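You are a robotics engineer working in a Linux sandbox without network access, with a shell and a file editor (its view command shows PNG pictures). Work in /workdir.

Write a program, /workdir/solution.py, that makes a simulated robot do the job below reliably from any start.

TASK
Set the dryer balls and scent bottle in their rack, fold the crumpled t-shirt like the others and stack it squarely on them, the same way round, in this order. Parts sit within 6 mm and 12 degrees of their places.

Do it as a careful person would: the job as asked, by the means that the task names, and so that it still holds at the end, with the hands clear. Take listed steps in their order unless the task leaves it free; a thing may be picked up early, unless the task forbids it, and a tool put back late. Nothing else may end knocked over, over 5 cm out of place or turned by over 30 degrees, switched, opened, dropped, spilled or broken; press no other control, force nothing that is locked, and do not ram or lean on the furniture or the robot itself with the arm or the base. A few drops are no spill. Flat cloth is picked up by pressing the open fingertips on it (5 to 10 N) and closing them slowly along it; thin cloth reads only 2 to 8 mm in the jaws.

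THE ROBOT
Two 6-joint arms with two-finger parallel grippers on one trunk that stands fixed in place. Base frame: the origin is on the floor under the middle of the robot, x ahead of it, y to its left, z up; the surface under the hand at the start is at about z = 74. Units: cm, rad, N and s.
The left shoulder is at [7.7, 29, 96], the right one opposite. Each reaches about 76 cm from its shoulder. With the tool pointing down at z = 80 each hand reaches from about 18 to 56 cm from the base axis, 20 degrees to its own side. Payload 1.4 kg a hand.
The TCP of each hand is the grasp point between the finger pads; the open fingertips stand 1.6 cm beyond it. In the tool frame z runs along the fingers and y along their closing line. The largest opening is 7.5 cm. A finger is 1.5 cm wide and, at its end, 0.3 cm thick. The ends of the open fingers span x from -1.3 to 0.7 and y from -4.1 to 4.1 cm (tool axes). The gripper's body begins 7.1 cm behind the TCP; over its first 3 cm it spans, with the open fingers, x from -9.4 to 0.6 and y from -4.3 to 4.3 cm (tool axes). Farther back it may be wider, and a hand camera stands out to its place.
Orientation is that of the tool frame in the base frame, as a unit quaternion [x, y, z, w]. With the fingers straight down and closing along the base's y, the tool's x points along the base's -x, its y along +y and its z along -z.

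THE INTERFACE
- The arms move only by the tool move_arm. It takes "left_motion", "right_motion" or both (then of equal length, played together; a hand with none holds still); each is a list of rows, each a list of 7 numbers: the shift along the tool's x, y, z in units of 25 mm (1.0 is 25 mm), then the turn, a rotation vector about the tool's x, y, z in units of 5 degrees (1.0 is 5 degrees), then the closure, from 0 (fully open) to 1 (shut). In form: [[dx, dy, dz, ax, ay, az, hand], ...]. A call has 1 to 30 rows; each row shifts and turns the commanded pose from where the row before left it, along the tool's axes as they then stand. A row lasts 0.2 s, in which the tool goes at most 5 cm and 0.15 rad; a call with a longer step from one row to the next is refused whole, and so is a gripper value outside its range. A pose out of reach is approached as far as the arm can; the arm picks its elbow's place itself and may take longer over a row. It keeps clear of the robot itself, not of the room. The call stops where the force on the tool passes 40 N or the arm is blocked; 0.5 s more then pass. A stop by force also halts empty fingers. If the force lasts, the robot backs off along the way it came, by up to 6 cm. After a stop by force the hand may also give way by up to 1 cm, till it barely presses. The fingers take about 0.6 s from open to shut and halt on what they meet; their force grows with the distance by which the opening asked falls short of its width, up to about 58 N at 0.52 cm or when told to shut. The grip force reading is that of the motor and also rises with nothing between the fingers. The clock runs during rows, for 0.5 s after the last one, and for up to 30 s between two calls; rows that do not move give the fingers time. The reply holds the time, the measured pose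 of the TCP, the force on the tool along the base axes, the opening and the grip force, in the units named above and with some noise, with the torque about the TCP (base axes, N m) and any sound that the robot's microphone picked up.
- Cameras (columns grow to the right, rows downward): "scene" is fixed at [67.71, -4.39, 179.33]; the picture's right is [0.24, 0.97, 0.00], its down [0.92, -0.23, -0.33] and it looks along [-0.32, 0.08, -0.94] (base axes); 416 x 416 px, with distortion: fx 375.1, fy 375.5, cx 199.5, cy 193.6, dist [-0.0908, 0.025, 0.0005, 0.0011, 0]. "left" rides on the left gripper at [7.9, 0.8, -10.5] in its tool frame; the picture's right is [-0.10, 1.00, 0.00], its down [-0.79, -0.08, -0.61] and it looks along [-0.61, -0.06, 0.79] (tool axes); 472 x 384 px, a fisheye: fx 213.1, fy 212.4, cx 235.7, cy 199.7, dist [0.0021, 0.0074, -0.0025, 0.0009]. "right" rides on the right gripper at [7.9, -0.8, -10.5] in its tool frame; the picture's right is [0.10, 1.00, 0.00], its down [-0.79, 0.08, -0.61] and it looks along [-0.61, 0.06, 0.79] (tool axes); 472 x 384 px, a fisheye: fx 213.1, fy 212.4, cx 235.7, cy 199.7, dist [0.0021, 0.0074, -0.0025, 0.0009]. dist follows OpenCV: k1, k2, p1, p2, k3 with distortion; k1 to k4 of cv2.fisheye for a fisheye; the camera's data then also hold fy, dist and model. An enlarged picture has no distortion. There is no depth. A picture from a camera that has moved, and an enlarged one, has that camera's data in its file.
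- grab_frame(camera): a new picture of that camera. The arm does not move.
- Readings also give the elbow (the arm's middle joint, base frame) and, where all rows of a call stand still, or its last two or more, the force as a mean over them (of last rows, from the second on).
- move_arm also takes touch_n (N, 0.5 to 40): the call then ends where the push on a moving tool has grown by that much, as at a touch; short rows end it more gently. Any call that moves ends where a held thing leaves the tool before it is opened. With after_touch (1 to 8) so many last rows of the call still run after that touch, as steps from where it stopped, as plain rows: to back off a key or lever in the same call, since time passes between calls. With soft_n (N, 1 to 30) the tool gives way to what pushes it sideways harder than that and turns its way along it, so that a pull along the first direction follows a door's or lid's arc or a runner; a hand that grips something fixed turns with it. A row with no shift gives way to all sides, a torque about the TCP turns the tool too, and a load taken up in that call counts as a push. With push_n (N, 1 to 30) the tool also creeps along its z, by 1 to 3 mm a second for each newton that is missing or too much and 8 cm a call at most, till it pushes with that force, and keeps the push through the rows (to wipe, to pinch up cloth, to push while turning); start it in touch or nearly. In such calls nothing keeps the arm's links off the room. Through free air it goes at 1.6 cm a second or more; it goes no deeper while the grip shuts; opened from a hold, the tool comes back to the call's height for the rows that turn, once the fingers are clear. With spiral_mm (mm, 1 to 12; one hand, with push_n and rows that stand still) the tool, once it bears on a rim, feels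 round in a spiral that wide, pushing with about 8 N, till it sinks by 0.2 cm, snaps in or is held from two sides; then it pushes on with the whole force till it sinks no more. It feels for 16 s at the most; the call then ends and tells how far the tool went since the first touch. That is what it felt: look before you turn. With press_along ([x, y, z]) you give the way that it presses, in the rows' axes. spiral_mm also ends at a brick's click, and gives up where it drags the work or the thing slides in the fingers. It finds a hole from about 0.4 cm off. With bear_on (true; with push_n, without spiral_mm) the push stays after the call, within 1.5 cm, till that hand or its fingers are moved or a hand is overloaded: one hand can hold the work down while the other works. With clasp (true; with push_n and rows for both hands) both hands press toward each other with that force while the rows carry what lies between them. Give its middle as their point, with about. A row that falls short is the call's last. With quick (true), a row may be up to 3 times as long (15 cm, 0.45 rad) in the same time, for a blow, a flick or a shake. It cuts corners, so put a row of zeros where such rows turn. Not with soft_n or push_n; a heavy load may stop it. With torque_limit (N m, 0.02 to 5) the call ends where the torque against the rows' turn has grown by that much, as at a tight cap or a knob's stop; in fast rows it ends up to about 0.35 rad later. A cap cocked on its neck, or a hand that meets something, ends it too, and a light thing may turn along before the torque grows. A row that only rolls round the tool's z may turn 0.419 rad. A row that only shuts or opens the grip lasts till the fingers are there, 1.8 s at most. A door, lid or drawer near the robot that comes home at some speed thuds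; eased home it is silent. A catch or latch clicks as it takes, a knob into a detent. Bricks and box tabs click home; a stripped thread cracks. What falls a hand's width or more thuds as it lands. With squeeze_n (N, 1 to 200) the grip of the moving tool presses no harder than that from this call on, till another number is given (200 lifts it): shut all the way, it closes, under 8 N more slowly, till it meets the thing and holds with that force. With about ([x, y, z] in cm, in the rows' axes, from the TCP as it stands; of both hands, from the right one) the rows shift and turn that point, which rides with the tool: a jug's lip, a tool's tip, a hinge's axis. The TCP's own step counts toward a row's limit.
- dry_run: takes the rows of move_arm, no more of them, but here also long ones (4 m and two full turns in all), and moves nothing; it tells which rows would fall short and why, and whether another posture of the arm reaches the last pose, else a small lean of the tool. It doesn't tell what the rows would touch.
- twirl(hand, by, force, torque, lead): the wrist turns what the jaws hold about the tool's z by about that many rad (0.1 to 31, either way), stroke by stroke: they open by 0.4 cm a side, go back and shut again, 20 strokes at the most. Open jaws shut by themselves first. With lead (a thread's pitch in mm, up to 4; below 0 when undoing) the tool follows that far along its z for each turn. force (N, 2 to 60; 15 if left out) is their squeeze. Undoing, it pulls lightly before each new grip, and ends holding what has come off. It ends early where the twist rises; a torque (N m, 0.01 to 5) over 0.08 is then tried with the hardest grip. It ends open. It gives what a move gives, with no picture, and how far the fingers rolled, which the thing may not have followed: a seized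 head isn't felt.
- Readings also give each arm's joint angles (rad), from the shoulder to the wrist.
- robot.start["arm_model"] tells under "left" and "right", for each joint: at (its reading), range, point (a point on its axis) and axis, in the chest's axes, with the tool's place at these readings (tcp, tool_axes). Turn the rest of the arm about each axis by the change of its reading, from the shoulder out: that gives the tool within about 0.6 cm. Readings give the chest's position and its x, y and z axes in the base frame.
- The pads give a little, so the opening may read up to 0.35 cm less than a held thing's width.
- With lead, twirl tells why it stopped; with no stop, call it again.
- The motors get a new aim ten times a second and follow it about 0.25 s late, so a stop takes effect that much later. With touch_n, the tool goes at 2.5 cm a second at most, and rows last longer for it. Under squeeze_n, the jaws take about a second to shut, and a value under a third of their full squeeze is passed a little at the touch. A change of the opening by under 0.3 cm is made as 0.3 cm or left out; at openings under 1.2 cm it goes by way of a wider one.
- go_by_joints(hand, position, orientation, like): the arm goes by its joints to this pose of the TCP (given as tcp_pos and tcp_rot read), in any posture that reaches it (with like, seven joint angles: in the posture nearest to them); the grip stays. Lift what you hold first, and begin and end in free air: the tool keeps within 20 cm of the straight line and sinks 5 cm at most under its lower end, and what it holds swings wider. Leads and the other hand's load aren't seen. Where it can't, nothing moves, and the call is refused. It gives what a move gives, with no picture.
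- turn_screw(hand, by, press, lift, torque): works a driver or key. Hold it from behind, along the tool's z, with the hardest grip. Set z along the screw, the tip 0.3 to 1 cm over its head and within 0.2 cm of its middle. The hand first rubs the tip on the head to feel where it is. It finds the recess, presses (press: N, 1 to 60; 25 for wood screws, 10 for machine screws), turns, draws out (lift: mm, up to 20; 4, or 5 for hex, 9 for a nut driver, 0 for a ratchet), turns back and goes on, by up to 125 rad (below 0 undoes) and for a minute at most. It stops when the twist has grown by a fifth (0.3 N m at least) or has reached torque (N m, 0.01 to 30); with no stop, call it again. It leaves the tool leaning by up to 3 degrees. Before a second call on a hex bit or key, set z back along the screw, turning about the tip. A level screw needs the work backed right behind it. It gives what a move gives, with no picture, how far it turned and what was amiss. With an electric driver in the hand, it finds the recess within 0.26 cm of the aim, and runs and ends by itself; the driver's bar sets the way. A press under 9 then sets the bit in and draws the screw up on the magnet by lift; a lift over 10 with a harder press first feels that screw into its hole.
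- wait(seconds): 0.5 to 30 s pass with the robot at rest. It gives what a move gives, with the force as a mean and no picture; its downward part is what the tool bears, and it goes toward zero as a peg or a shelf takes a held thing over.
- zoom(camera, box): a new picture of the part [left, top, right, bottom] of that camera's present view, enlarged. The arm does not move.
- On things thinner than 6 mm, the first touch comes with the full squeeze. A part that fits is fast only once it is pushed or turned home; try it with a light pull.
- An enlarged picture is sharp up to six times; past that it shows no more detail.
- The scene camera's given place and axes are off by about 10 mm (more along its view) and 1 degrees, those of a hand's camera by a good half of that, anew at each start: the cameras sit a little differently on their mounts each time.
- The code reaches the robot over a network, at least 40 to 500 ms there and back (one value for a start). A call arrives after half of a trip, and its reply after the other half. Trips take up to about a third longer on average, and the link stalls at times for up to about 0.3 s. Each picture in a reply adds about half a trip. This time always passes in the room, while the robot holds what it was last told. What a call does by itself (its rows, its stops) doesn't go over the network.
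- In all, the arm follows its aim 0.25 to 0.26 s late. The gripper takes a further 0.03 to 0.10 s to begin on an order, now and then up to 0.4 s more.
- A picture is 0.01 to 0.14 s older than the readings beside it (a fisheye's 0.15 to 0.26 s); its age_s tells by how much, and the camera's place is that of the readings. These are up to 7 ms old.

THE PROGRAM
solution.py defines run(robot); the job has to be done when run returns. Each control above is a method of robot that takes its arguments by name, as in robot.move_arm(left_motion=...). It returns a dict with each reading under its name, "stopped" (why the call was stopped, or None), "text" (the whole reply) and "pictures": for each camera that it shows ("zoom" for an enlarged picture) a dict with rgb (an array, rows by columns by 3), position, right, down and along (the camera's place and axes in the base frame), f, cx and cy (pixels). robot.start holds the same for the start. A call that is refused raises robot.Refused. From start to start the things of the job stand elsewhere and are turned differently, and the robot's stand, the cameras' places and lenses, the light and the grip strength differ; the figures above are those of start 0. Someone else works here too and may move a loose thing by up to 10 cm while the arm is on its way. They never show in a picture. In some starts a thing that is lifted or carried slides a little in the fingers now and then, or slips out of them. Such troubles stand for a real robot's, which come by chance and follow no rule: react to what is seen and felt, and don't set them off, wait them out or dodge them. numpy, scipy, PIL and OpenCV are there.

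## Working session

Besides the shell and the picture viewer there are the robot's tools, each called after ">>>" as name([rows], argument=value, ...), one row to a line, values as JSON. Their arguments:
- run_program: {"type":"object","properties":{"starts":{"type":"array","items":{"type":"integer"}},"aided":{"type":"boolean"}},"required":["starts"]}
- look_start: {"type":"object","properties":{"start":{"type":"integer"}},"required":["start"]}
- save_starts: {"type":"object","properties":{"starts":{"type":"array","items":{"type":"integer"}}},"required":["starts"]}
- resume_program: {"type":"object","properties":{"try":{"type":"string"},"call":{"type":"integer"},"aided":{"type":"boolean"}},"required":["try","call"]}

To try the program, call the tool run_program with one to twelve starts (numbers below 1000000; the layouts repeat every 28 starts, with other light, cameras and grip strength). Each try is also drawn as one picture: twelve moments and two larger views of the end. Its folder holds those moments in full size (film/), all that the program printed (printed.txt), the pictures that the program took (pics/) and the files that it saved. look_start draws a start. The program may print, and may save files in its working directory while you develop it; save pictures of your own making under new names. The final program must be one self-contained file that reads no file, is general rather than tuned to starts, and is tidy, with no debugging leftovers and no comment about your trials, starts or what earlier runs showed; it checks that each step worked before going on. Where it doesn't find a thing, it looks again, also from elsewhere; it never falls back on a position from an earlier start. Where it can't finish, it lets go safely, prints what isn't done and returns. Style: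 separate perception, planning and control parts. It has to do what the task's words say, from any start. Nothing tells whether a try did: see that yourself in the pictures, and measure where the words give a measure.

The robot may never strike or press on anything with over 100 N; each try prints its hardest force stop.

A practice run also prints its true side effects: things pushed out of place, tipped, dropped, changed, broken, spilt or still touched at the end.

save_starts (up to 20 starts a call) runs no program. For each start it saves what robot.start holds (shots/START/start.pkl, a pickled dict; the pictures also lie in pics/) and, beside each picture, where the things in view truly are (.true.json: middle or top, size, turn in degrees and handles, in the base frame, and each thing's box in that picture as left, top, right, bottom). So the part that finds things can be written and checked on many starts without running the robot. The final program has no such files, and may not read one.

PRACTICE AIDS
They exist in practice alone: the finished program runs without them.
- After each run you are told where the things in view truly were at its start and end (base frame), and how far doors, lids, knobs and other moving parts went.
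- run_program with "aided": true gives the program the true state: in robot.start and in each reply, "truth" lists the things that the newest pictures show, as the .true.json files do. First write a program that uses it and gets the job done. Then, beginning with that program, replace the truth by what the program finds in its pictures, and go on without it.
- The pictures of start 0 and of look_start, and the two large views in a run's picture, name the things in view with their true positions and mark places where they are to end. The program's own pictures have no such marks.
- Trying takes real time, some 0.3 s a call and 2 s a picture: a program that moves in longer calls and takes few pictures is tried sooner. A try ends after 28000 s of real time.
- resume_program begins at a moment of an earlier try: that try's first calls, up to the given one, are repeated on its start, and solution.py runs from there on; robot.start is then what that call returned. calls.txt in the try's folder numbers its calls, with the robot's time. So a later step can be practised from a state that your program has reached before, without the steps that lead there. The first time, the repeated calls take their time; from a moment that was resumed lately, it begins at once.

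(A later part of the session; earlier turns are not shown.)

>>> run_program(starts=[11,12,25,27,1,4,6,14,17,19,23,26], aided=true)

```text
start 11: the program ran to its end; ended at 1094 s after 672 calls; force stops 0; side effects: none; picture: runs/062_start11/film.png
truly, at the start (base frame, cm): wooden ball rack middle [61.0, 17.3, 74.9], turned -113.0 degrees; wool dryer ball middle [32.1, 14.3, 76.6], turned -162.0 degrees; wool dryer ball middle [39.8, 11.0, 76.6], turned -94.0 degrees; wool dryer ball middle [29.9, -7.4, 76.6], turned 8.0 degrees; wool dryer ball middle [41.3, 2.7, 76.6], turned 70.0 degrees; wool dryer ball middle [53.4, -0.5, 76.6], turned -77.0 degrees; wool dryer ball middle [42.6, -26.8, 76.6], turned 177.0 degrees; scent bottle middle [22.0, -0.6, 77.2], turned -113.0 degrees; teal t-shirt middle [50.7, -17.5, 76.2], its own corners (two of the hem, then the upper outer ends) [[45.7, -20.0, 74.3], [51.1, -17.0, 74.2], [54.1, -23.7, 74.1], [46.1, -6.1, 74.2]], the middle of its top edge [55.2, -13.9, 74.2], 22% lying open; folded teal t-shirt middle [52.4, -45.1, 77.1], turned -88.0 degrees; folded teal t-shirt middle [52.2, -44.8, 75.0], turned -91.0 degrees
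truly, at the end (base frame, cm): wooden ball rack middle [60.5, 17.5, 74.9], turned -113.0 degrees; wool dryer ball middle [63.3, 12.6, 77.5], turned -88.0 degrees; wool dryer ball middle [57.3, 15.3, 77.5], turned -132.0 degrees; wool dryer ball middle [65.9, 18.8, 77.5], turned 84.0 degrees; wool dryer ball middle [59.9, 21.3, 77.6], turned 89.0 degrees; wool dryer ball middle [53.8, 23.9, 77.5], turned -39.0 degrees; wool dryer ball middle [51.3, 17.8, 77.5], turned -92.0 degrees; scent bottle middle [69.8, 13.5, 77.7], turned -171.0 degrees; teal t-shirt middle [50.7, -44.9, 79.6], its own corners (two of the hem, then the upper outer ends) [[59.6, -43.4, 79.1], [59.5, -47.4, 79.7], [52.7, -49.8, 79.1], [47.5, -39.2, 79.4]], the middle of its top edge [61.9, -46.2, 78.3], 25% lying open; wooden tray middle [40.0, 73.0, 75.1], turned -90.0 degrees; folded teal t-shirt middle [52.5, -46.0, 77.1], turned -94.0 degrees; folded teal t-shirt middle [52.2, -45.3, 75.0], turned -93.0 degrees
Racking a bottle: the bottle has gone.
Folding the shirt anew: it did not lie square on the pile.
Done.

start 12: the program ran to its end; ended at 1058 s after 716 calls; force stops 0; side effects: none; picture: runs/062_start12/film.png
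truly, at the start (base frame, cm): wooden ball rack middle [55.5, 26.0, 74.9], turned -40.0 degrees; wool dryer ball middle [52.8, 7.5, 76.6], turned 113.0 degrees; wool dryer ball middle [32.0, -6.2, 76.6], turned -39.0 degrees; wool dryer ball middle [66.0, 7.7, 76.6], turned 178.0 degrees; wool dryer ball middle [46.9, -4.9, 76.6], turned -172.0 degrees; wool dryer ball middle [59.2, -3.5, 76.6], turned -139.0 degrees; wool dryer ball middle [42.8, -28.2, 76.6], turned -40.0 degrees; scent bottle middle [35.8, -25.1, 77.2], turned 157.0 degrees; teal t-shirt middle [51.8, -22.0, 76.2], its own corners (two of the hem, then the upper outer ends) [[46.8, -24.7, 74.2], [52.4, -21.6, 74.2], [55.2, -28.4, 74.1], [46.7, -10.7, 74.1]], the middle of its top edge [56.4, -18.5, 74.2], 22% lying open; wooden tray middle [50.0, 68.0, 75.1], turned -90.0 degrees
truly, at the end (base frame, cm): wooden ball rack middle [56.3, 26.5, 74.9], turned -39.0 degrees; wool dryer ball middle [57.6, 22.8, 77.5], turned 31.0 degrees; wool dryer ball middle [61.7, 27.9, 77.5], turned 5.0 degrees; wool dryer ball middle [52.5, 27.0, 77.4], turned 116.0 degrees; wool dryer ball middle [56.5, 32.0, 77.5], turned 171.0 degrees; wool dryer ball middle [53.6, 17.9, 77.5], turned -65.0 degrees; wool dryer ball middle [48.5, 22.0, 77.5], turned -26.0 degrees; scent bottle middle [62.7, 34.3, 77.7], turned -118.0 degrees; teal t-shirt middle [46.8, -54.2, 79.9], its own corners (two of the hem, then the upper outer ends) [[55.6, -47.9, 78.6], [55.1, -56.1, 79.8], [43.6, -59.3, 79.7], [47.9, -57.2, 80.5]], the middle of its top edge [57.6, -55.2, 79.1], 24% lying open; folded teal t-shirt middle [47.8, -53.9, 77.1], turned -82.0 degrees; folded teal t-shirt middle [47.9, -52.9, 75.0], turned -84.0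 degrees; wooden tray middle [50.0, 68.0, 75.1], turned -90.0 degrees
Folding the shirt anew: it did not lie square on the pile.
Done.

start 25: the program ran to its end; ended at 1356 s after 808 calls; force stops 1, the hardest at 40 N; side effects: none; picture: runs/062_start25/film.png
truly, at the start (base frame, cm): wooden ball rack middle [56.5, 33.0, 74.9], turned -18.0 degrees; wool dryer ball middle [41.7, 7.0, 76.6], turned -128.0 degrees; wool dryer ball middle [33.1, 26.9, 76.6], turned 19.0 degrees; wool dryer ball middle [64.4, 13.0, 76.6], turned -66.0 degrees; wool dryer ball middle [53.0, 11.9, 76.6], turned 133.0 degrees; wool dryer ball middle [32.3, 6.1, 76.6], turned 148.0 degrees; wool dryer ball middle [41.6, -28.5, 76.6], turned -164.0 degrees; scent bottle middle [24.5, -19.8, 77.2], turned 104.0 degrees; teal t-shirt middle [50.3, -10.6, 76.2], its own corners (two of the hem, then the upper outer ends) [[44.9, -12.0, 74.3], [50.8, -10.1, 74.2], [52.5, -17.2, 74.1], [47.9, 1.5, 74.2]], the middle of its top edge [55.4, -7.9, 74.2], 22% lying open
truly, at the end (base frame, cm): wooden ball rack middle [56.1, 32.8, 74.9], turned -17.0 degrees; wool dryer ball middle [56.9, 23.8, 77.5], turned 170.0 degrees; wool dryer ball middle [58.7, 30.0, 77.5], turned 76.0 degrees; wool dryer ball middle [50.6, 25.6, 77.5], turned -88.0 degrees; wool dryer ball middle [54.2, 38.1, 77.5], turned 112.0 degrees; wool dryer ball middle [60.5, 36.2, 77.5], turned 143.0 degrees; wool dryer ball middle [52.3, 31.9, 77.5], turned -108.0 degrees; scent bottle middle [59.1, 42.4, 77.7], turned -169.0 degrees; teal t-shirt middle [44.2, -49.1, 79.5], its own corners (two of the hem, then the upper outer ends) [[51.4, -48.1, 79.0], [50.3, -49.5, 79.6],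 [48.5, -49.2, 79.6], [44.7, -52.7, 80.0]], the middle of its top edge [56.1, -49.7, 78.3], 28% lying open; folded teal t-shirt middle [45.2, -48.6, 77.1], turned -92.0 degrees; folded teal t-shirt middle [45.0, -48.5, 75.0], turned -95.0 degrees; wooden tray middle [40.0, 78.0, 75.1], turned -90.0 degrees
Folding the shirt anew: it did not lie square on the pile.
Spreading the shirt: the hands cannot reach the shirt.
Folding the shirt in half: the arm was stopped in row 2 (left hand): the held thing left the tool.
Done.

start 27: the program ran to its end; ended at 1100 s after 746 calls; force stops 0; side effects: none; picture: runs/062_start27/film.png
truly, at the start (base frame, cm): wooden ball rack middle [48.5, 25.6, 74.9], turned -22.0 degrees; wool dryer ball middle [31.8, 29.6, 76.6], turned -75.0 degrees; wool dryer ball middle [25.6, 3.3, 76.6], turned -100.0 degrees; wool dryer ball middle [51.3, 1.3, 76.6], turned -164.0 degrees; wool dryer ball middle [20.6, -22.0, 76.6], turned 104.0 degrees; wool dryer ball middle [42.7, 5.1, 76.6], turned -13.0 degrees; wool dryer ball middle [28.2, -5.1, 76.6], turned -26.0 degrees; scent bottle middle [29.6, -24.8, 77.2], turned 77.0 degrees; teal t-shirt middle [43.9, -19.7, 76.2], its own corners (two of the hem, then the upper outer ends) [[38.7, -21.7, 74.3], [44.4, -19.1, 74.2], [46.8, -26.0, 74.1], [40.2, -7.9, 74.2]], the middle of its top edge [48.7, -16.4, 74.2], 22% lying open
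truly, at the end (base frame, cm): wooden ball rack middle [48.5, 25.5, 74.9], turned -22.0 degrees; wool dryer ball middle [48.3, 16.5, 77.5], turned -127.0 degrees; wool dryer ball middle [44.6, 25.0, 77.5], turned -87.0 degrees; wool dryer ball middle [47.1, 30.9, 77.5], turned -134.0 degrees; wool dryer ball middle [42.2, 18.9, 77.6], turned 143.0 degrees; wool dryer ball middle [53.2, 28.5, 77.5], turned -39.0 degrees; wool dryer ball middle [50.7, 22.4, 77.5], turned 93.0 degrees; scent bottle middle [52.2, 34.8, 77.7], turned -169.0 degrees; teal t-shirt middle [44.6, -54.7, 79.5], its own corners (two of the hem, then the upper outer ends) [[54.3, -53.1, 78.8], [53.4, -55.9, 79.2], [45.3, -57.0, 79.6], [42.7, -57.9, 79.7]], the middle of its top edge [56.3, -56.6, 79.3], 25% lying open; folded teal t-shirt middle [45.6, -53.5, 77.1], turned -85.0 degrees; folded teal t-shirt middle [45.7, -52.9, 75.0], turned -87.0 degrees; wooden tray middle [35.0, 73.0, 75.1], turned -90.0 degrees
Racking a ball: the ball is not where it was.
Folding the shirt anew: it did not lie square on the pile.
Done.

start 1: the program ran to its end; ended at 1506 s after 1036 calls; force stops 0; side effects: db tee is still touched; picture: runs/062_start1/film.png
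truly, at the start (base frame, cm): wooden ball rack middle [59.0, 29.1, 74.9], turned 78.0 degrees; wool dryer ball middle [48.3, 6.1, 76.6], turned -13.0 degrees; wool dryer ball middle [33.5, -2.9, 76.6], turned -130.0 degrees; wool dryer ball middle [61.0, 9.6, 76.6], turned -63.0 degrees; wool dryer ball middle [42.5, -3.1, 76.6], turned 58.0 degrees; wool dryer ball middle [42.2, -13.2, 76.6], turned -74.0 degrees; wool dryer ball middle [44.7, -23.3, 76.6], turned -38.0 degrees; scent bottle middle [55.1, -32.2, 77.2], turned -172.0 degrees; teal t-shirt middle [61.8, -19.5, 76.2], its own corners (two of the hem, then the upper outer ends) [[56.6, -21.4, 74.3], [62.2, -18.9, 74.2], [64.6, -25.9, 74.1], [58.3, -7.7, 74.2]], the middle of its top edge [66.6, -16.3, 74.2], 22% lying open; folded teal t-shirt middle [52.1, -48.0, 77.1], turned -82.0 degrees; folded teal t-shirt middle [52.1, -47.1, 75.0], turned -84.0 degrees
truly, at the end (base frame, cm): wooden ball rack middle [59.0, 29.1, 74.9], turned 78.0 degrees; wool dryer ball middle [61.6, 31.9, 77.5], turned -15.0 degrees; wool dryer ball middle [67.9, 30.6, 77.5], turned -93.0 degrees; wool dryer ball middle [53.9, 26.8, 77.5], turned -85.0 degrees; wool dryer ball middle [66.6, 24.1, 77.5], turned 140.0 degrees; wool dryer ball middle [60.2, 25.5, 77.5], turned -73.0 degrees; wool dryer ball middle [55.3, 33.3, 77.5], turned 23.0 degrees; scent bottle middle [49.1, 31.2, 77.7], turned -9.0 degrees; teal t-shirt middle [57.6, -46.3, 80.2], its own corners (two of the hem, then the upper outer ends) [[66.2, -40.9, 75.5], [61.3, -49.7, 80.0], [60.5, -45.4, 80.2], [55.9, -44.3, 79.1]], the middle of its top edge [66.7, -46.7, 76.1], 20% lying open; folded teal t-shirt middle [52.2, -48.0, 77.1], turned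 -82.0 degrees; folded teal t-shirt middle [52.1, -47.1, 75.0], turned -84.0 degrees; wooden tray middle [50.0, 73.0, 75.1], turned -90.0 degrees
Spreading the shirt: the left hand holds no cloth.
Folding the shirt anew: size.
Spreading the shirt: the arm fell short of a pose.
Spreading the shirt: the arm fell short of a pose.
CRASH TimeoutError('cap') [('carry', 2547), ('move', 1704), ('_send', 1684), ('call', 2975)]

start 4: the program ran to its end; ended at 1500 s after 1017 calls; force stops 2, the hardest at 40 N; side effects: none; picture: runs/062_start4/film.png
truly, at the start (base frame, cm): wooden ball rack middle [31.6, 39.9, 74.9], turned 31.0 degrees; wool dryer ball middle [28.4, 10.7, 76.6], turned -80.0 degrees; wool dryer ball middle [25.9, 20.0, 76.6], turned 52.0 degrees; wool dryer ball middle [44.1, 11.3, 76.6], turned -127.0 degrees; wool dryer ball middle [49.4, 26.0, 76.6], turned -148.0 degrees; wool dryer ball middle [26.2, -24.3, 76.6], turned 19.0 degrees; wool dryer ball middle [28.2, -0.2, 76.6], turned -133.0 degrees; scent bottle middle [26.8, -11.7, 77.2], turned 144.0 degrees; teal t-shirt middle [40.2, -0.9, 76.2], its own corners (two of the hem, then the upper outer ends) [[34.8, -1.9, 74.3], [40.8, -0.4, 74.2], [41.8, -7.7, 74.1], [38.9, 11.4, 74.2]], the middle of its top edge [45.5, 1.4, 74.2], 21% lying open
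truly, at the end (base frame, cm): wooden ball rack middle [30.9, 40.2, 74.9], turned 33.0 degrees; wool dryer ball middle [25.6, 42.3, 77.5], turned -37.0 degrees; wool dryer ball middle [31.3, 45.8, 77.5], turned 53.0 degrees; wool dryer ball middle [34.7, 40.2, 77.5], turned 126.0 degrees; wool dryer ball middle [38.3, 34.9, 77.5], turned -124.0 degrees; wool dryer ball middle [32.7, 31.3, 77.5], turned -89.0 degrees; wool dryer ball middle [29.2, 36.7, 77.5], turned -60.0 degrees; scent bottle middle [25.6, 48.7, 77.7], turned -159.0 degrees; teal t-shirt middle [44.0, 4.6, 75.1], its own corners (two of the hem, then the upper outer ends) [[39.0, 23.0, 74.4], [47.9, 12.4, 76.7], [46.4, -14.6, 75.1], [37.7, 3.4, 74.1]], the middle of its top edge [38.9, -6.9, 74.7], 53% lying open; folded teal t-shirt middle [49.3, -39.6, 77.1], turned -74.0 degrees; folded teal t-shirt middle [49.1, -38.7, 75.0], turned -76.0 degrees
Racking a ball: the ball is not where it was.
Folding the shirt anew: not square, something sticks out.
Folding the shirt in half: the left hand holds no cloth.
Folding the shirt anew: it did not lie square on the pile.
Spreading the shirt: the arm was stopped in row 14 (right hand): the force on the tool passed its limit at 40 N (the readings are from after the stop).
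CRASH TimeoutError('cap') [('shift', 1722), ('move', 1704), ('_send', 1684), ('call', 2975)]

start 6: the program ran to its end; ended at 1500 s after 830 calls; force stops 0; side effects: db tee is still touched; picture: runs/062_start6/film.png
truly, at the start (base frame, cm): wooden ball rack middle [36.3, 18.9, 74.9], turned 176.0 degrees; wool dryer ball middle [42.4, -1.5, 76.6], turned 37.0 degrees; wool dryer ball middle [65.2, -1.3, 76.6], turned 160.0 degrees; wool dryer ball middle [54.1, 4.6, 76.6], turned 12.0 degrees; wool dryer ball middle [37.8, -11.1, 76.6], turned 175.0 degrees; wool dryer ball middle [29.0, -20.3, 76.6], turned -143.0 degrees; wool dryer ball middle [45.3, -39.1, 76.6], turned -176.0 degrees; scent bottle middle [36.3, -25.4, 77.2], turned -50.0 degrees; teal t-shirt middle [54.4, -20.8, 76.2], its own corners (two of the hem, then the upper outer ends) [[49.3, -23.0, 74.3], [54.8, -20.2, 74.2], [57.6, -27.0, 74.1], [50.1, -9.2, 74.2]], the middle of its top edge [59.0, -17.3, 74.2], 22% lying open
truly, at the end (base frame, cm): wooden ball rack middle [36.1, 18.9, 74.9], turned 174.0 degrees; wool dryer ball middle [38.8, 14.2, 77.5], turned 82.0 degrees; wool dryer ball middle [33.6, 27.7, 77.5], turned -104.0 degrees; wool dryer ball middle [40.2, 27.1, 77.6], turned 114.0 degrees; wool dryer ball middle [39.5, 20.5, 77.5], turned 142.0 degrees; wool dryer ball middle [32.4, 14.8, 77.5], turned -53.0 degrees; wool dryer ball middle [32.9, 21.3, 77.5], turned -35.0 degrees; scent bottle middle [35.1, 8.9, 77.7], turned 4.0 degrees; teal t-shirt middle [49.0, -17.5, 75.0], its own corners (two of the hem, then the upper outer ends) [[68.0, -6.8, 75.0], [67.4, -12.4, 75.2], [43.7, -36.5, 75.8], [42.5, -20.6, 74.9]], the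 middle of its top edge [30.7, -21.9, 74.2], 55% lying open; folded teal t-shirt middle [50.8, -64.1, 75.0], turned -85.0 degrees; folded teal t-shirt middle [50.8, -65.0, 77.1], turned -82.0 degrees; wooden tray middle [45.0, 63.0, 75.1], turned -90.0 degrees
Folding the shirt anew: it did not lie square on the pile.
CRASH TimeoutError('cap') [('shift', 1722), ('move', 1704), ('_send', 1684), ('call', 2975)]

start 14: the program ran to its end; ended at 1360 s after 845 calls; force stops 1, the hardest at 40 N; side effects: none; picture: runs/062_start14/film.png
truly, at the start (base frame, cm): wooden ball rack middle [55.9, 34.9, 74.9], turned 93.0 degrees; wool dryer ball middle [47.6, 3.8, 76.6], turned -4.0 degrees; wool dryer ball middle [67.3, 3.4, 76.6], turned -174.0 degrees; wool dryer ball middle [53.1, 21.6, 76.6], turned 3.0 degrees; wool dryer ball middle [41.5, 19.9, 76.6], turned 33.0 degrees; wool dryer ball middle [43.2, -5.8, 76.6], turned 35.0 degrees; wool dryer ball middle [35.1, -21.6, 76.6], turned -111.0 degrees; scent bottle middle [42.5, -15.3, 77.2], turned 22.0 degrees; teal t-shirt middle [57.2, -14.0, 76.2], its own corners (two of the hem, then the upper outer ends) [[52.1, -16.4, 74.3], [57.6, -13.4, 74.2], [60.4, -20.2, 74.1], [52.8, -2.5, 74.1]], the middle of its top edge [61.7, -10.5, 74.2], 22% lying open
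truly, at the end (base frame, cm): wooden ball rack middle [55.9, 34.9, 74.9], turned 93.0 degrees; wool dryer ball middle [57.8, 38.3, 77.5], turned 41.0 degrees; wool dryer ball middle [51.6, 31.3, 77.5], turned -158.0 degrees; wool dryer ball middle [64.5, 32.1, 77.5], turned 22.0 degrees; wool dryer ball middle [64.2, 38.6, 77.5], turned 65.0 degrees; wool dryer ball middle [58.0, 31.8, 77.5], turned 49.0 degrees; wool dryer ball middle [51.2, 37.9, 77.5], turned -37.0 degrees; scent bottle middle [46.0, 34.4, 77.7], turned 95.0 degrees; teal t-shirt middle [58.8, -43.5, 79.6], its own corners (two of the hem, then the upper outer ends) [[64.0, -42.4, 79.7], [61.6, -43.4, 79.2], [61.3, -42.8, 80.3], [61.9, -45.2, 80.0]], the middle of its top edge [71.7, -44.2, 78.4], 27% lying open; folded teal t-shirt middle [59.9, -43.1, 77.1], turned -95.0 degrees; folded teal t-shirt middle [59.8, -42.9, 75.0], turned -96.0 degrees; wooden tray middle [50.0, 73.0, 75.1], turned -90.0 degrees
Folding the shirt anew: it did not lie square on the pile.
Spreading the shirt: the hands cannot reach the shirt.
Spreading the shirt: the hands cannot reach the shirt.
Spreading the shirt: the hands cannot reach the shirt.
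Spreading the shirt: the hands cannot reach the shirt.
Spreading the shirt: the hands cannot reach the shirt.
Spreading the shirt: the hands cannot reach the shirt.
Spreading the shirt: the hands cannot reach the shirt.
Spreading the shirt: the right hand holds no cloth.
Spreading the shirt: the arm was stopped in row 2 (left hand): the force on the tool passed its limit at 40 N (the readings are from after the stop).
Folding the shirt anew: it could not be spread out.
Done.

start 17: the program ran to its end; ended at 1504 s after 1059 calls; force stops 3, the hardest at 40 N; side effects: db tee is still touched; picture: runs/062_start17/film.png
truly, at the start (base frame, cm): wooden ball rack middle [40.1, 35.1, 74.9], turned 6.0 degrees; wool dryer ball middle [23.3, 11.6, 76.6], turned -63.0 degrees; wool dryer ball middle [54.4, 8.4, 76.6], turned 20.0 degrees; wool dryer ball middle [44.4, 6.1, 76.6], turned 93.0 degrees; wool dryer ball middle [36.7, 7.1, 76.6], turned -159.0 degrees; wool dryer ball middle [52.4, 16.7, 76.6], turned -1.0 degrees; wool dryer ball middle [25.1, -26.0, 76.6], turned -169.0 degrees; scent bottle middle [30.8, -19.4, 77.2], turned 15.0 degrees; teal t-shirt middle [40.4, -12.6, 76.2], its own corners (two of the hem, then the upper outer ends) [[35.2, -14.6, 74.3], [40.9, -12.0, 74.2], [43.3, -18.9, 74.1], [36.8, -0.8, 74.2]], the middle of its top edge [45.2, -9.3, 74.2], 22% lying open; folded teal t-shirt middle [46.7, -38.1, 77.1], turned -121.0 degrees; folded teal t-shirt middle [46.5, -37.3, 75.0], turned -124.0 degrees
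truly, at the end (base frame, cm): wooden ball rack middle [40.1, 35.1, 74.9], turned 6.0 degrees; wool dryer ball middle [37.7, 26.3, 77.5], turned -23.0 degrees; wool dryer ball middle [36.3, 39.2, 77.6], turned 31.0 degrees; wool dryer ball middle [42.9, 40.0, 77.5], turned 119.0 degrees; wool dryer ball middle [44.3, 26.9, 77.5], turned -128.0 degrees; wool dryer ball middle [43.6, 33.5, 77.5], turned 83.0 degrees; wool dryer ball middle [37.0, 32.8, 77.5], turned -66.0 degrees; scent bottle middle [39.0, 45.0, 77.7], turned 111.0 degrees; teal t-shirt middle [48.2, -4.4, 75.6], its own corners (two of the hem, then the upper outer ends) [[54.7, -3.2, 74.9], [57.6, -6.9, 75.6], [51.7, -5.5, 75.2], [46.2, -6.5, 75.7]], the middle of its top edge [57.6, -4.7, 77.3], 24% lying open; folded teal t-shirt middle [46.5, -37.3, 75.0], turned -124.0 degrees; folded teal t-shirt middle [46.7, -38.1, 77.1], turned -122.0 degrees
 shirt.
Spreading the shirt: the hands cannot reach the shirt.
Spreading the shirt: the hands cannot reach the shirt.
Spreading the shirt: the hands cannot reach the shirt.
Spreading the shirt: the hands cannot reach the shirt.
Spreading the shirt: the hands cannot reach the shirt.
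Spreading the shirt: the hands cannot reach the shirt.
Spreading the shirt: the hands cannot reach the shirt.
Spreading the shirt: the hands cannot reach the shirt.
Spreading the shirt: the hands cannot reach the shirt.
Spreading the shirt: the hands cannot reach the shirt.
Spreading the shirt: the hands cannot reach the shirt.
Folding the shirt anew: it could not be spread out.
Spreading the shirt: the hands cannot reach the shirt.
Spreading the shirt: the hands cannot reach the shirt.
Spreading the shirt: the hands cannot reach the shirt.
Spreading the shirt: the hands cannot reach the shirt.
Spreading the shirt: the hands cannot reach the shirt.
Spreading the shirt: the hands cannot reach the shirt.
Spreading the shirt: the hands cannot reach the shirt.
Spreading the shirt: the hands cannot reach the shirt.
Spreading the shirt: the hands cannot reach the shirt.
Spreading the shirt: the hands cannot reach the shirt.
Spreading the shirt: the hands cannot reach the shirt.
Spreading the shirt: the hands cannot reach the shirt.
Spreading the shirt: the hands cannot reach the shirt.
Spreading the shirt: the hands cannot reach the shirt.
Spreading the shirt: the hands cannot reach the shirt.
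Spreading the shirt: the hands cannot reach the shirt.
Spreading the shirt: the hands cannot reach the shirt.
Spreading the shirt: the hands cannot reach the shirt.
Spreading the shirt: the hands cannot reach the shirt.
Spreading the shirt: the hands cannot reach the shirt.
Folding the shirt anew: it could not be spread out.
Spreading the shirt: the hands cannot reach the shirt.
Spreading the shirt: the hands cannot reach the shirt.
Spreading the shirt: the hands cannot reach the shirt.
Spreading the shirt: the hands cannot reach the shirt.
Spreading the shirt: the hands cannot reach the shirt.
Spreading the shirt: the hands cannot reach the shirt.
Spreading the shirt: the hands cannot reach the shirt.
Spreading the shirt: the hands cannot reach the shirt.
Spreading the shirt: the arm was stopped in row 2 (left hand): the force on the tool passed its limit at 40 N (the readings are from after the stop).
CRASH TimeoutError('cap') [('carry', 2547), ('move', 1704), ('_send', 1684), ('call', 2975)]

start 19: the program ran to its end; ended at 1508 s after 905 calls; force stops 0; side effects: none; picture: runs/062_start19/film.png
truly, at the start (base frame, cm): wooden ball rack middle [40.7, 21.9, 74.9], turned -77.0 degrees; wool dryer ball middle [31.9, 7.6, 76.6], turned -157.0 degrees; wool dryer ball middle [64.4, 5.3, 76.6], turned 178.0 degrees; wool dryer ball middle [49.8, -2.6, 76.6], turned 28.0 degrees; wool dryer ball middle [40.2, 6.8, 76.6], turned 7.0 degrees; wool dryer ball middle [30.2, -18.5, 76.6], turned -179.0 degrees; wool dryer ball middle [37.0, -2.8, 76.6], turned -80.0 degrees; scent bottle middle [29.5, -8.0, 77.2], turned 150.0 degrees; teal t-shirt middle [45.6, -22.1, 76.2], its own corners (two of the hem, then the upper outer ends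) [[41.0, -25.1, 74.3], [45.9, -21.5, 74.2], [49.8, -27.8, 74.1], [39.6, -11.4, 74.1]], the middle of its top edge [49.6, -18.0, 74.2], 22% lying open; folded teal t-shirt middle [43.5, -47.9, 77.1], turned -65.0 degrees; folded teal t-shirt middle [43.1, -47.8, 75.0], turned -67.0 degrees
truly, at the end (base frame, cm): wooden ball rack middle [40.7, 22.0, 74.9], turned -78.0 degrees; wool dryer ball middle [44.4, 26.2, 77.5], turned -51.0 degrees; wool dryer ball middle [31.7, 23.4, 77.5], turned -113.0 degrees; wool dryer ball middle [33.1, 17.0, 77.4], turned 69.0 degrees; wool dryer ball middle [45.8, 19.7, 77.4], turned 77.0 degrees; wool dryer ball middle [38.0, 24.8, 77.5], turned -103.0 degrees; wool dryer ball middle [39.3, 18.3, 77.5], turned -34.0 degrees; scent bottle middle [50.5, 24.1, 77.7], turned -158.0 degrees; teal t-shirt middle [57.9, -8.1, 75.2], its own corners (two of the hem, then the upper outer ends) [[50.4, -22.3, 75.8], [37.3, -13.6, 74.2], [51.8, 8.4, 75.6], [68.7, -17.2, 76.3]], the middle of its top edge [68.7, 5.5, 76.0], 61% lying open; folded teal t-shirt middle [43.1, -47.8, 75.0], turned -67.0 degrees; folded teal t-shirt middle [43.4, -47.9, 77.1], turned -65.0 degrees
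Spreading the shirt: the left hand holds no cloth.
Folding the shirt anew: it could not be spread out.
Folding the shirt anew: it did not lie square on the pile.
CRASH TimeoutError('cap') [('travel', 1726), ('move', 1704), ('_send', 1684), ('call', 2975)]

start 23: the program ran to its end; ended at 1501 s after 895 calls; force stops 0; side effects: db tee is still touched; picture: runs/062_start23/film.png
truly, at the start (base frame, cm): wooden ball rack middle [48.8, 25.1, 74.9], turned 79.0 degrees; wool dryer ball middle [37.6, -1.1, 76.6], turned 116.0 degrees; wool dryer ball middle [39.0, 7.9, 76.6], turned -44.0 degrees; wool dryer ball middle [52.2, 2.6, 76.6], turned 12.0 degrees; wool dryer ball middle [28.4, -0.7, 76.6], turned 102.0 degrees; wool dryer ball middle [27.3, -14.5, 76.6], turned 58.0 degrees; wool dryer ball middle [27.3, -26.0, 76.6], turned -69.0 degrees; scent bottle middle [32.2, -36.9, 77.2], turned -117.0 degrees; teal t-shirt middle [51.0, -23.8, 76.2], its own corners (two of the hem, then the upper outer ends) [[46.7, -27.3, 74.3], [51.3, -23.1, 74.2], [55.8, -28.9, 74.1], [43.9, -13.8, 74.2]], the middle of its top edge [54.6, -19.2, 74.2], 22% lying open; folded teal t-shirt middle [50.6, -43.1, 77.1], turned -88.0 degrees; folded teal t-shirt middle [50.5, -42.7, 75.0], turned -91.0 degrees
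truly, at the end (base frame, cm): wooden ball rack middle [48.8, 25.1, 74.9], turned 79.0 degrees; wool dryer ball middle [56.5, 20.2, 77.5], turned -84.0 degrees; wool dryer ball middle [57.8, 26.7, 77.5], turned -13.0 degrees; wool dryer ball middle [45.0, 29.2, 77.5], turned 35.0 degrees; wool dryer ball middle [51.2, 27.9, 77.5], turned 155.0 degrees; wool dryer ball middle [49.9, 21.5, 77.5], turned 114.0 degrees; wool dryer ball middle [43.8, 22.8, 77.5], turned -50.0 degrees; scent bottle middle [39.1, 27.1, 77.7], turned 9.0 degrees; teal t-shirt middle [60.1, -4.4, 75.3], its own corners (two of the hem, then the upper outer ends) [[68.6, 8.6, 77.0], [69.7, -13.6, 75.7], [55.1, -21.5, 74.1], [49.2, 9.2, 76.9]], the middle of its top edge [42.9, -8.0, 74.2], 55% lying open; folded teal t-shirt middle [50.5, -42.7, 75.0], turned -91.0 degrees; folded teal t-shirt middle [50.6, -43.1, 77.1], turned -88.0 degrees
Racking a ball: the ball is not where it was.
Folding the shirt anew: it did not lie square on the pile.
Spreading the shirt: the arm was stopped in row 17 (right hand): the held thing left the tool.
Folding the shirt anew: collar not in the middle.
CRASH TimeoutError('cap') [('shift', 1722), ('move', 1704), ('_send', 1684), ('call', 2975)]

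start 26: the program ran to its end; ended at 1501 s after 960 calls; force stops 0; side effects: db tee is still touched; picture: runs/062_start26/film.png
truly, at the start (base frame, cm): wooden ball rack middle [46.7, 35.5, 74.9], turned -16.0 degrees; wool dryer ball middle [33.7, 11.2, 76.6], turned 19.0 degrees; wool dryer ball middle [64.5, 14.1, 76.6], turned 130.0 degrees; wool dryer ball middle [44.1, 13.3, 76.6], turned 150.0 degrees; wool dryer ball middle [31.6, 42.8, 76.6], turned -39.0 degrees; wool dryer ball middle [38.6, 1.3, 76.6], turned 6.0 degrees; wool dryer ball middle [30.2, -7.6, 76.6], turned -179.0 degrees; scent bottle middle [37.9, -7.5, 77.2], turned -137.0 degrees; teal t-shirt middle [57.1, -5.3, 76.2], its own corners (two of the hem, then the upper outer ends) [[51.7, -6.8, 74.3], [57.6, -4.8, 74.2], [59.3, -12.0, 74.1], [54.7, 6.7, 74.1]], the middle of its top edge [62.2, -2.6, 74.2], 22% lying open
truly, at the end (base frame, cm): wooden ball rack middle [46.5, 35.4, 74.9], turned -15.0 degrees; wool dryer ball middle [44.5, 40.6, 77.5], turned 21.0 degrees; wool dryer ball middle [41.2, 28.1, 77.5], turned 68.0 degrees; wool dryer ball middle [42.8, 34.4, 77.5], turned 132.0 degrees; wool dryer ball middle [50.9, 38.9, 77.5], turned -99.0 degrees; wool dryer ball middle [47.3, 26.4, 77.5], turned 112.0 degrees; wool dryer ball middle [49.1, 32.7, 77.5], turned -55.0 degrees; scent bottle middle [49.3, 45.1, 77.7], turned -68.0 degrees; teal t-shirt middle [47.9, -41.1, 79.8], its own corners (two of the hem, then the upper outer ends) [[54.1, -38.6, 79.0], [55.9, -45.2, 79.3], [46.3, -44.5, 80.1], [51.9, -43.5, 79.9]], the middle of its top edge [59.2, -41.4, 78.2], 26% lying open; folded teal t-shirt middle [48.0, -41.4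, 77.1], turned -91.0 degrees; folded teal t-shirt middle [48.2, -40.8, 75.0], turned -92.0 degrees; wooden tray middle [45.0, 83.0, 75.1], turned -90.0 degrees
Folding the shirt anew: it did not lie square on the pile.
Folding the shirt anew: it could not be spread out.
CRASH TimeoutError('cap') [('release', 2557), ('set_opening', 1764), ('_send', 1684), ('call', 2975)]
```

```bash
cd /workdir && python dev/sp.py 062 2>&1 | cut -c1-900
```

```text
== 1 >343/.34/2.5 heaSp[nocloth]>344/.32/2.5 heaSp>1223/.09/1.2 Sp>1396/.12/0.5  F456 half pkg[size.]>326/.30/2.5^ corLt>408/.28/2.6^ corLt>854/.42/1.8 corLt>787/.21/2.2^ SSSsidSpbb[short]>787/.21/2.2^ SSSsidSpb[short]>787/.21/2.2^ SSSyokL>884/.35/1.7 corLt>890/.29/2.0^ T>1036/.34/1.2^ SSST>1063/.30/1.1^ yokLt>771/.32/2.7^ RT>802/.33/2.2^ corLt>771/.36/2.3 corLt>719/.34/2.9^ corL>1037/.32/1.5 corL>1369/.10/0.8^ SSSsidSp>1185/.15/1.1 Sp>1321/.08/0.5   F1310 half pkg[CRASH TimeoutError('ca]
== 4 >322/.30/2.5 heaSp>1241/.09/1.2 Sp>1457/.11/0.7  F316 half pkg[not square, something ]>326/.23/2.5^ corLt>434/.30/2.6^ corLt>1114/.42/1.1 Sp>1281/.33/0.6 hemL>1110/.10/1.1 Sp>1453/.13/0.7  F698 half[nocloth] half! pkg over5.0 over5.0[it did not lie square ]>342/.20/2.6^ corL![stop]>307/.29/2.7 corL>845/.38/1.9 corL>838/.32/1.7 corLt>518/.34/1.7^ corL>742/.36/1.7 corLt>772/.38/2.3 T>765/.27/2.3 T>796/.34/2.3 T>813/.30/2.3 T>812/.36/2.2 T>824/.37/2.2 T>832/.34/2.2  T[CRASH TimeoutError('ca]
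== 6 >327/.32/2.5 heaSp>1159/.07/1.2 Sp>1374/.32/0.7 hipL>1031/.06/1.2 Sp>1412/.04/0.5  F558 half pkg over5.0 over5.0[it did not lie square ]>395/.13/2.6^ corLt>509/.35/2.5 corL>826/.31/1.9^ corL>1018/.40/1.8 corL>882/.32/2.1^ corL>1149/.28/1.1 SSSsidSp>1194/.14/0.9^ SSShemLt>995/.37/1.4 corLt>961/.34/1.7^ R>520/.33/2.6 corL>1070/.36/1.0 Sp>1236/.22/0.5   F1397[CRASH TimeoutError('ca]
== 11 >336/.33/2.5 heaSp>1129/.09/1.4 Sp>1374/.13/0.4  F465 half pkg over5.0 over5.0[it did not lie square ]>419/.13/2.5^ corLt>560/.29/2.5 corL>1216/.09/1.0^ SSSsidSp>1214/.10/0.8 Sp>1324/.10/0.5 Sp>1352/.04/0.4   F901 half pkg over-1.2[Done.]
== 12 >376/.25/2.5 heaSp>1145/.08/1.3 Sp>1394/.08/0.3  F334 half pkg over5.0 over5.0 over5.0[it did not lie square ]>380/.24/2.5^ corLt>462/.32/2.6 corL>1143/.23/1.2 SSSsidSp>1215/.08/0.9^ SSSsidSpt>1171/.22/1.3 Sp>1323/.10/0.2   F870 half pkg over-0.4[Done.]
== 14 >319/.36/2.6 heaSp>1177/.10/1.1 Sp>1389/.08/0.5  F348 half pkg over5.0 over5.0[it did not lie square ]>379/.32/2.6^ corL>338/.31/2.8^ TTTTTTT[reach]>337/.31/2.8^ TTTTTTTT[reach]>332/.31/2.7^ TTTTTTTT[reach]>338/.28/2.8^ TTTTTTT[reach]>338/.31/2.8^ TTTTTTT[reach]>333/.28/2.7^ TTTTTTTT[reach]>338/.31/2.8^ TTTTTTTT[reach]>339/.28/2.8^ TT>378/.23/2.7 corLt>611/.41/2.3 corLt>856/.33/2.0 corLt>860/.39/2.0^ corL>1080/.28/1.3 Sp>1280/.33/0.6 hipL[nocloth]>1286/.34/0.7 hipL![stop]>1288/.36/0.7 Sp>1300/.33/0.6 yokL>982/.37/1.8 corL>1188/.38/0.7 Sp[it could not be spread]>1383/.17/0.4   F1152 half pkg over-0.9[Done.]
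== 17 >314/.31/2.5 heaSp>1174/.05/1.0 Sp>1361/.06/0.3  F328 half pkg over5.0 over5.0 over5.0[it did not lie square ]>420/.33/2.5^ corLt>606/.34/2.7^ T>688/.37/2.4^ corLt>661/.34/2.6 corL>873/.26/2.5^ corLt>875/.37/1.8 TTT>825/.41/2.2 TTT>756/.27/2.2 TT[reach]>756/.27/2.2 TT[reach]>756/.27/2.2 TT[reach]>756/.27/2.2 TT[reach]>756/.27/2.2 TT[reach]>756/.27/2.2 TT[reach]>756/.27/2.2 TT[reach]>756/.28/2.2 TT[reach]>756/.27/2.2 TT[reach]>756/.27/2.2 TT[reach]>756/.28/2.2 TT[reach]>756/.28/2.2 TT[reach]>756/.26/2.2 TT[reach][it could not be spread]>756/.28/2.2 TT[reach]>756/.27/2.2 TT[reach]>756/.27/2.2 TT[reach]>756/.27/2.2 TT[reach]>757/.28/2.2 TT[reach]>757/.28/2.2 TT[reach]>756/.27/2.2 TT[reach]>756/.26/2.3 TT[reach]>756/.27/2.2 TT[reach]>756/.27/2.2 TT[reach]>756/.28/2.2 TT[reach]>757/.28/2.2 TT[reach]>756/.27/2.2 TT[reach]>756/.28/2.2 TT[reach]>756/.27/2.2 TT[reach]>756/.28/2.2 TT[reach]>
== 19 >334/.27/2.5 heaSpt>882/.19/1.9 Sp>1042/.36/1.5 corL>822/.31/2.1 T>812/.29/2.0 corL[nocloth]>800/.25/2.1 corLt>923/.43/2.0 corL>996/.34/1.6^ TT>884/.42/2.1^ T>883/.38/2.0^ TT>863/.42/2.2^ TT>833/.36/2.2^ corLt>874/.37/1.9 corLt>924/.24/1.9^ corL>1248/.28/0.8 Sp>1176/.29/1.0 hipL>979/.33/1.6 corLt>965/.33/1.7^ corLt>955/.31/1.7 corLt>884/.27/1.6^ corL[it could not be spread]>941/.33/1.5 corL>1184/.11/0.9^ SSSsidSp>1246/.11/0.5 Sp>1272/.30/0.9 hemLt>1010/.15/1.4 Sp>1323/.11/0.6  F1033 half pkg over5.0[it did not lie square ]>332/.29/2.5^ corLt>363/.37/2.5^ corLt>762/.32/2.4 corLt>1004/.33/1.3^ corL>586/.38/2.5 corL>787/.30/2.2 corL>1148/.33/1.4^ corLt>947/.29/1.8  corL[CRASH TimeoutError('ca]
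== 23 >309/.40/2.6 heaSp>1184/.08/1.2 Sp>1372/.09/0.4  F357 half pkg over5.0[it did not lie square ]>362/.22/2.6^ corLt>345/.31/2.8^ TT>391/.46/2.7^ corLb[stop]>238/.40/2.7^ corLt>654/.29/2.8 corL>876/.29/2.1 corL>999/.31/1.7 corL>946/.25/1.8^ corLt>852/.28/2.0 corLt>771/.29/2.1 R>429/.35/2.3 corL>887/.30/2.0 corL>1161/.29/0.9 Sp>1380/.22/0.5  F1135 half pkg[collar not in the midd]>371/.27/2.5^ corLt>410/.38/2.5^ corL>754/.24/2.1 corLt>964/.28/1.7^ corLt>847/.34/2.3  corL[CRASH TimeoutError('ca]
== 25 >315/.35/2.6 heaSp>1034/.11/1.3 Sp>1204/.07/0.4 Sp>1424/.07/0.4  F394 half pkg over5.0 over5.0 over5.0[it did not lie square ]>377/.08/2.5^ corLt>667/.31/2.6 corL>915/.23/1.7^ corLt>717/.37/2.2 T>744/.33/2.2 corL>636/.34/2.5^ corLt>691/.35/2.3 corL>550/.38/2.8 corL>870/.39/1.9 corLt>642/.29/2.8^ RTTTT[reach]>609/.33/2.8 TT>614/.30/2.8^ corLt>642/.31/2.3 corLt>1079/.11/0.9 Sp>1310/.14/0.4   F1134 halfb[stop] half! pkg over-0.4[Done.]
== 26 >329/.35/2.5 heaSp>1157/.08/1.3 Sp>1410/.09/0.5  F292 half pkg over5.0 over5.0 over5.0[it did not lie square ]>417/.22/2.6^ corLt>625/.28/2.2 corL>1108/.23/1.4^ corL>1107/.36/1.2 SSSsidSp>1178/.12/0.6^ SSSsidSpt>1018/.34/1.1 Sp>1145/.35/1.0 hipL>1178/.23/0.7 yokL>936/.31/1.7 R>602/.39/2.7 corL>1048/.36/1.3^ corLt>754/.33/2.4^ T>735/.33/2.5 corL>843/.31/2.3 corLt>482/.32/2.5^ corLt>638/.38/2.4 corLt>567/.35/2.3 corL>496/.35/2.3 T>510/.27/2.8 TT>509/.32/2.8 T[it could not be spread]>512/.33/2.7 corL>784/.22/2.2 Sp>1308/.22/0.3   F1309 half pkg[CRASH TimeoutError('ca]
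== 27 >338/.35/2.5 heaSp>1271/.07/1.1 Sp>1435/.10/0.6  F351 half pkg over5.0 over5.0 over5.0[it did not lie square ]>397/.08/2.5^ corLt>434/.32/2.6 corL>994/.28/1.6 corL>1009/.34/1.5^ corLt>881/.37/2.1 corL>978/.35/1.6 T>964/.33/1.8 corL>1261/.25/0.7 Sp>1362/.16/0.2   F908 half pkg over0.0[Done.]
```

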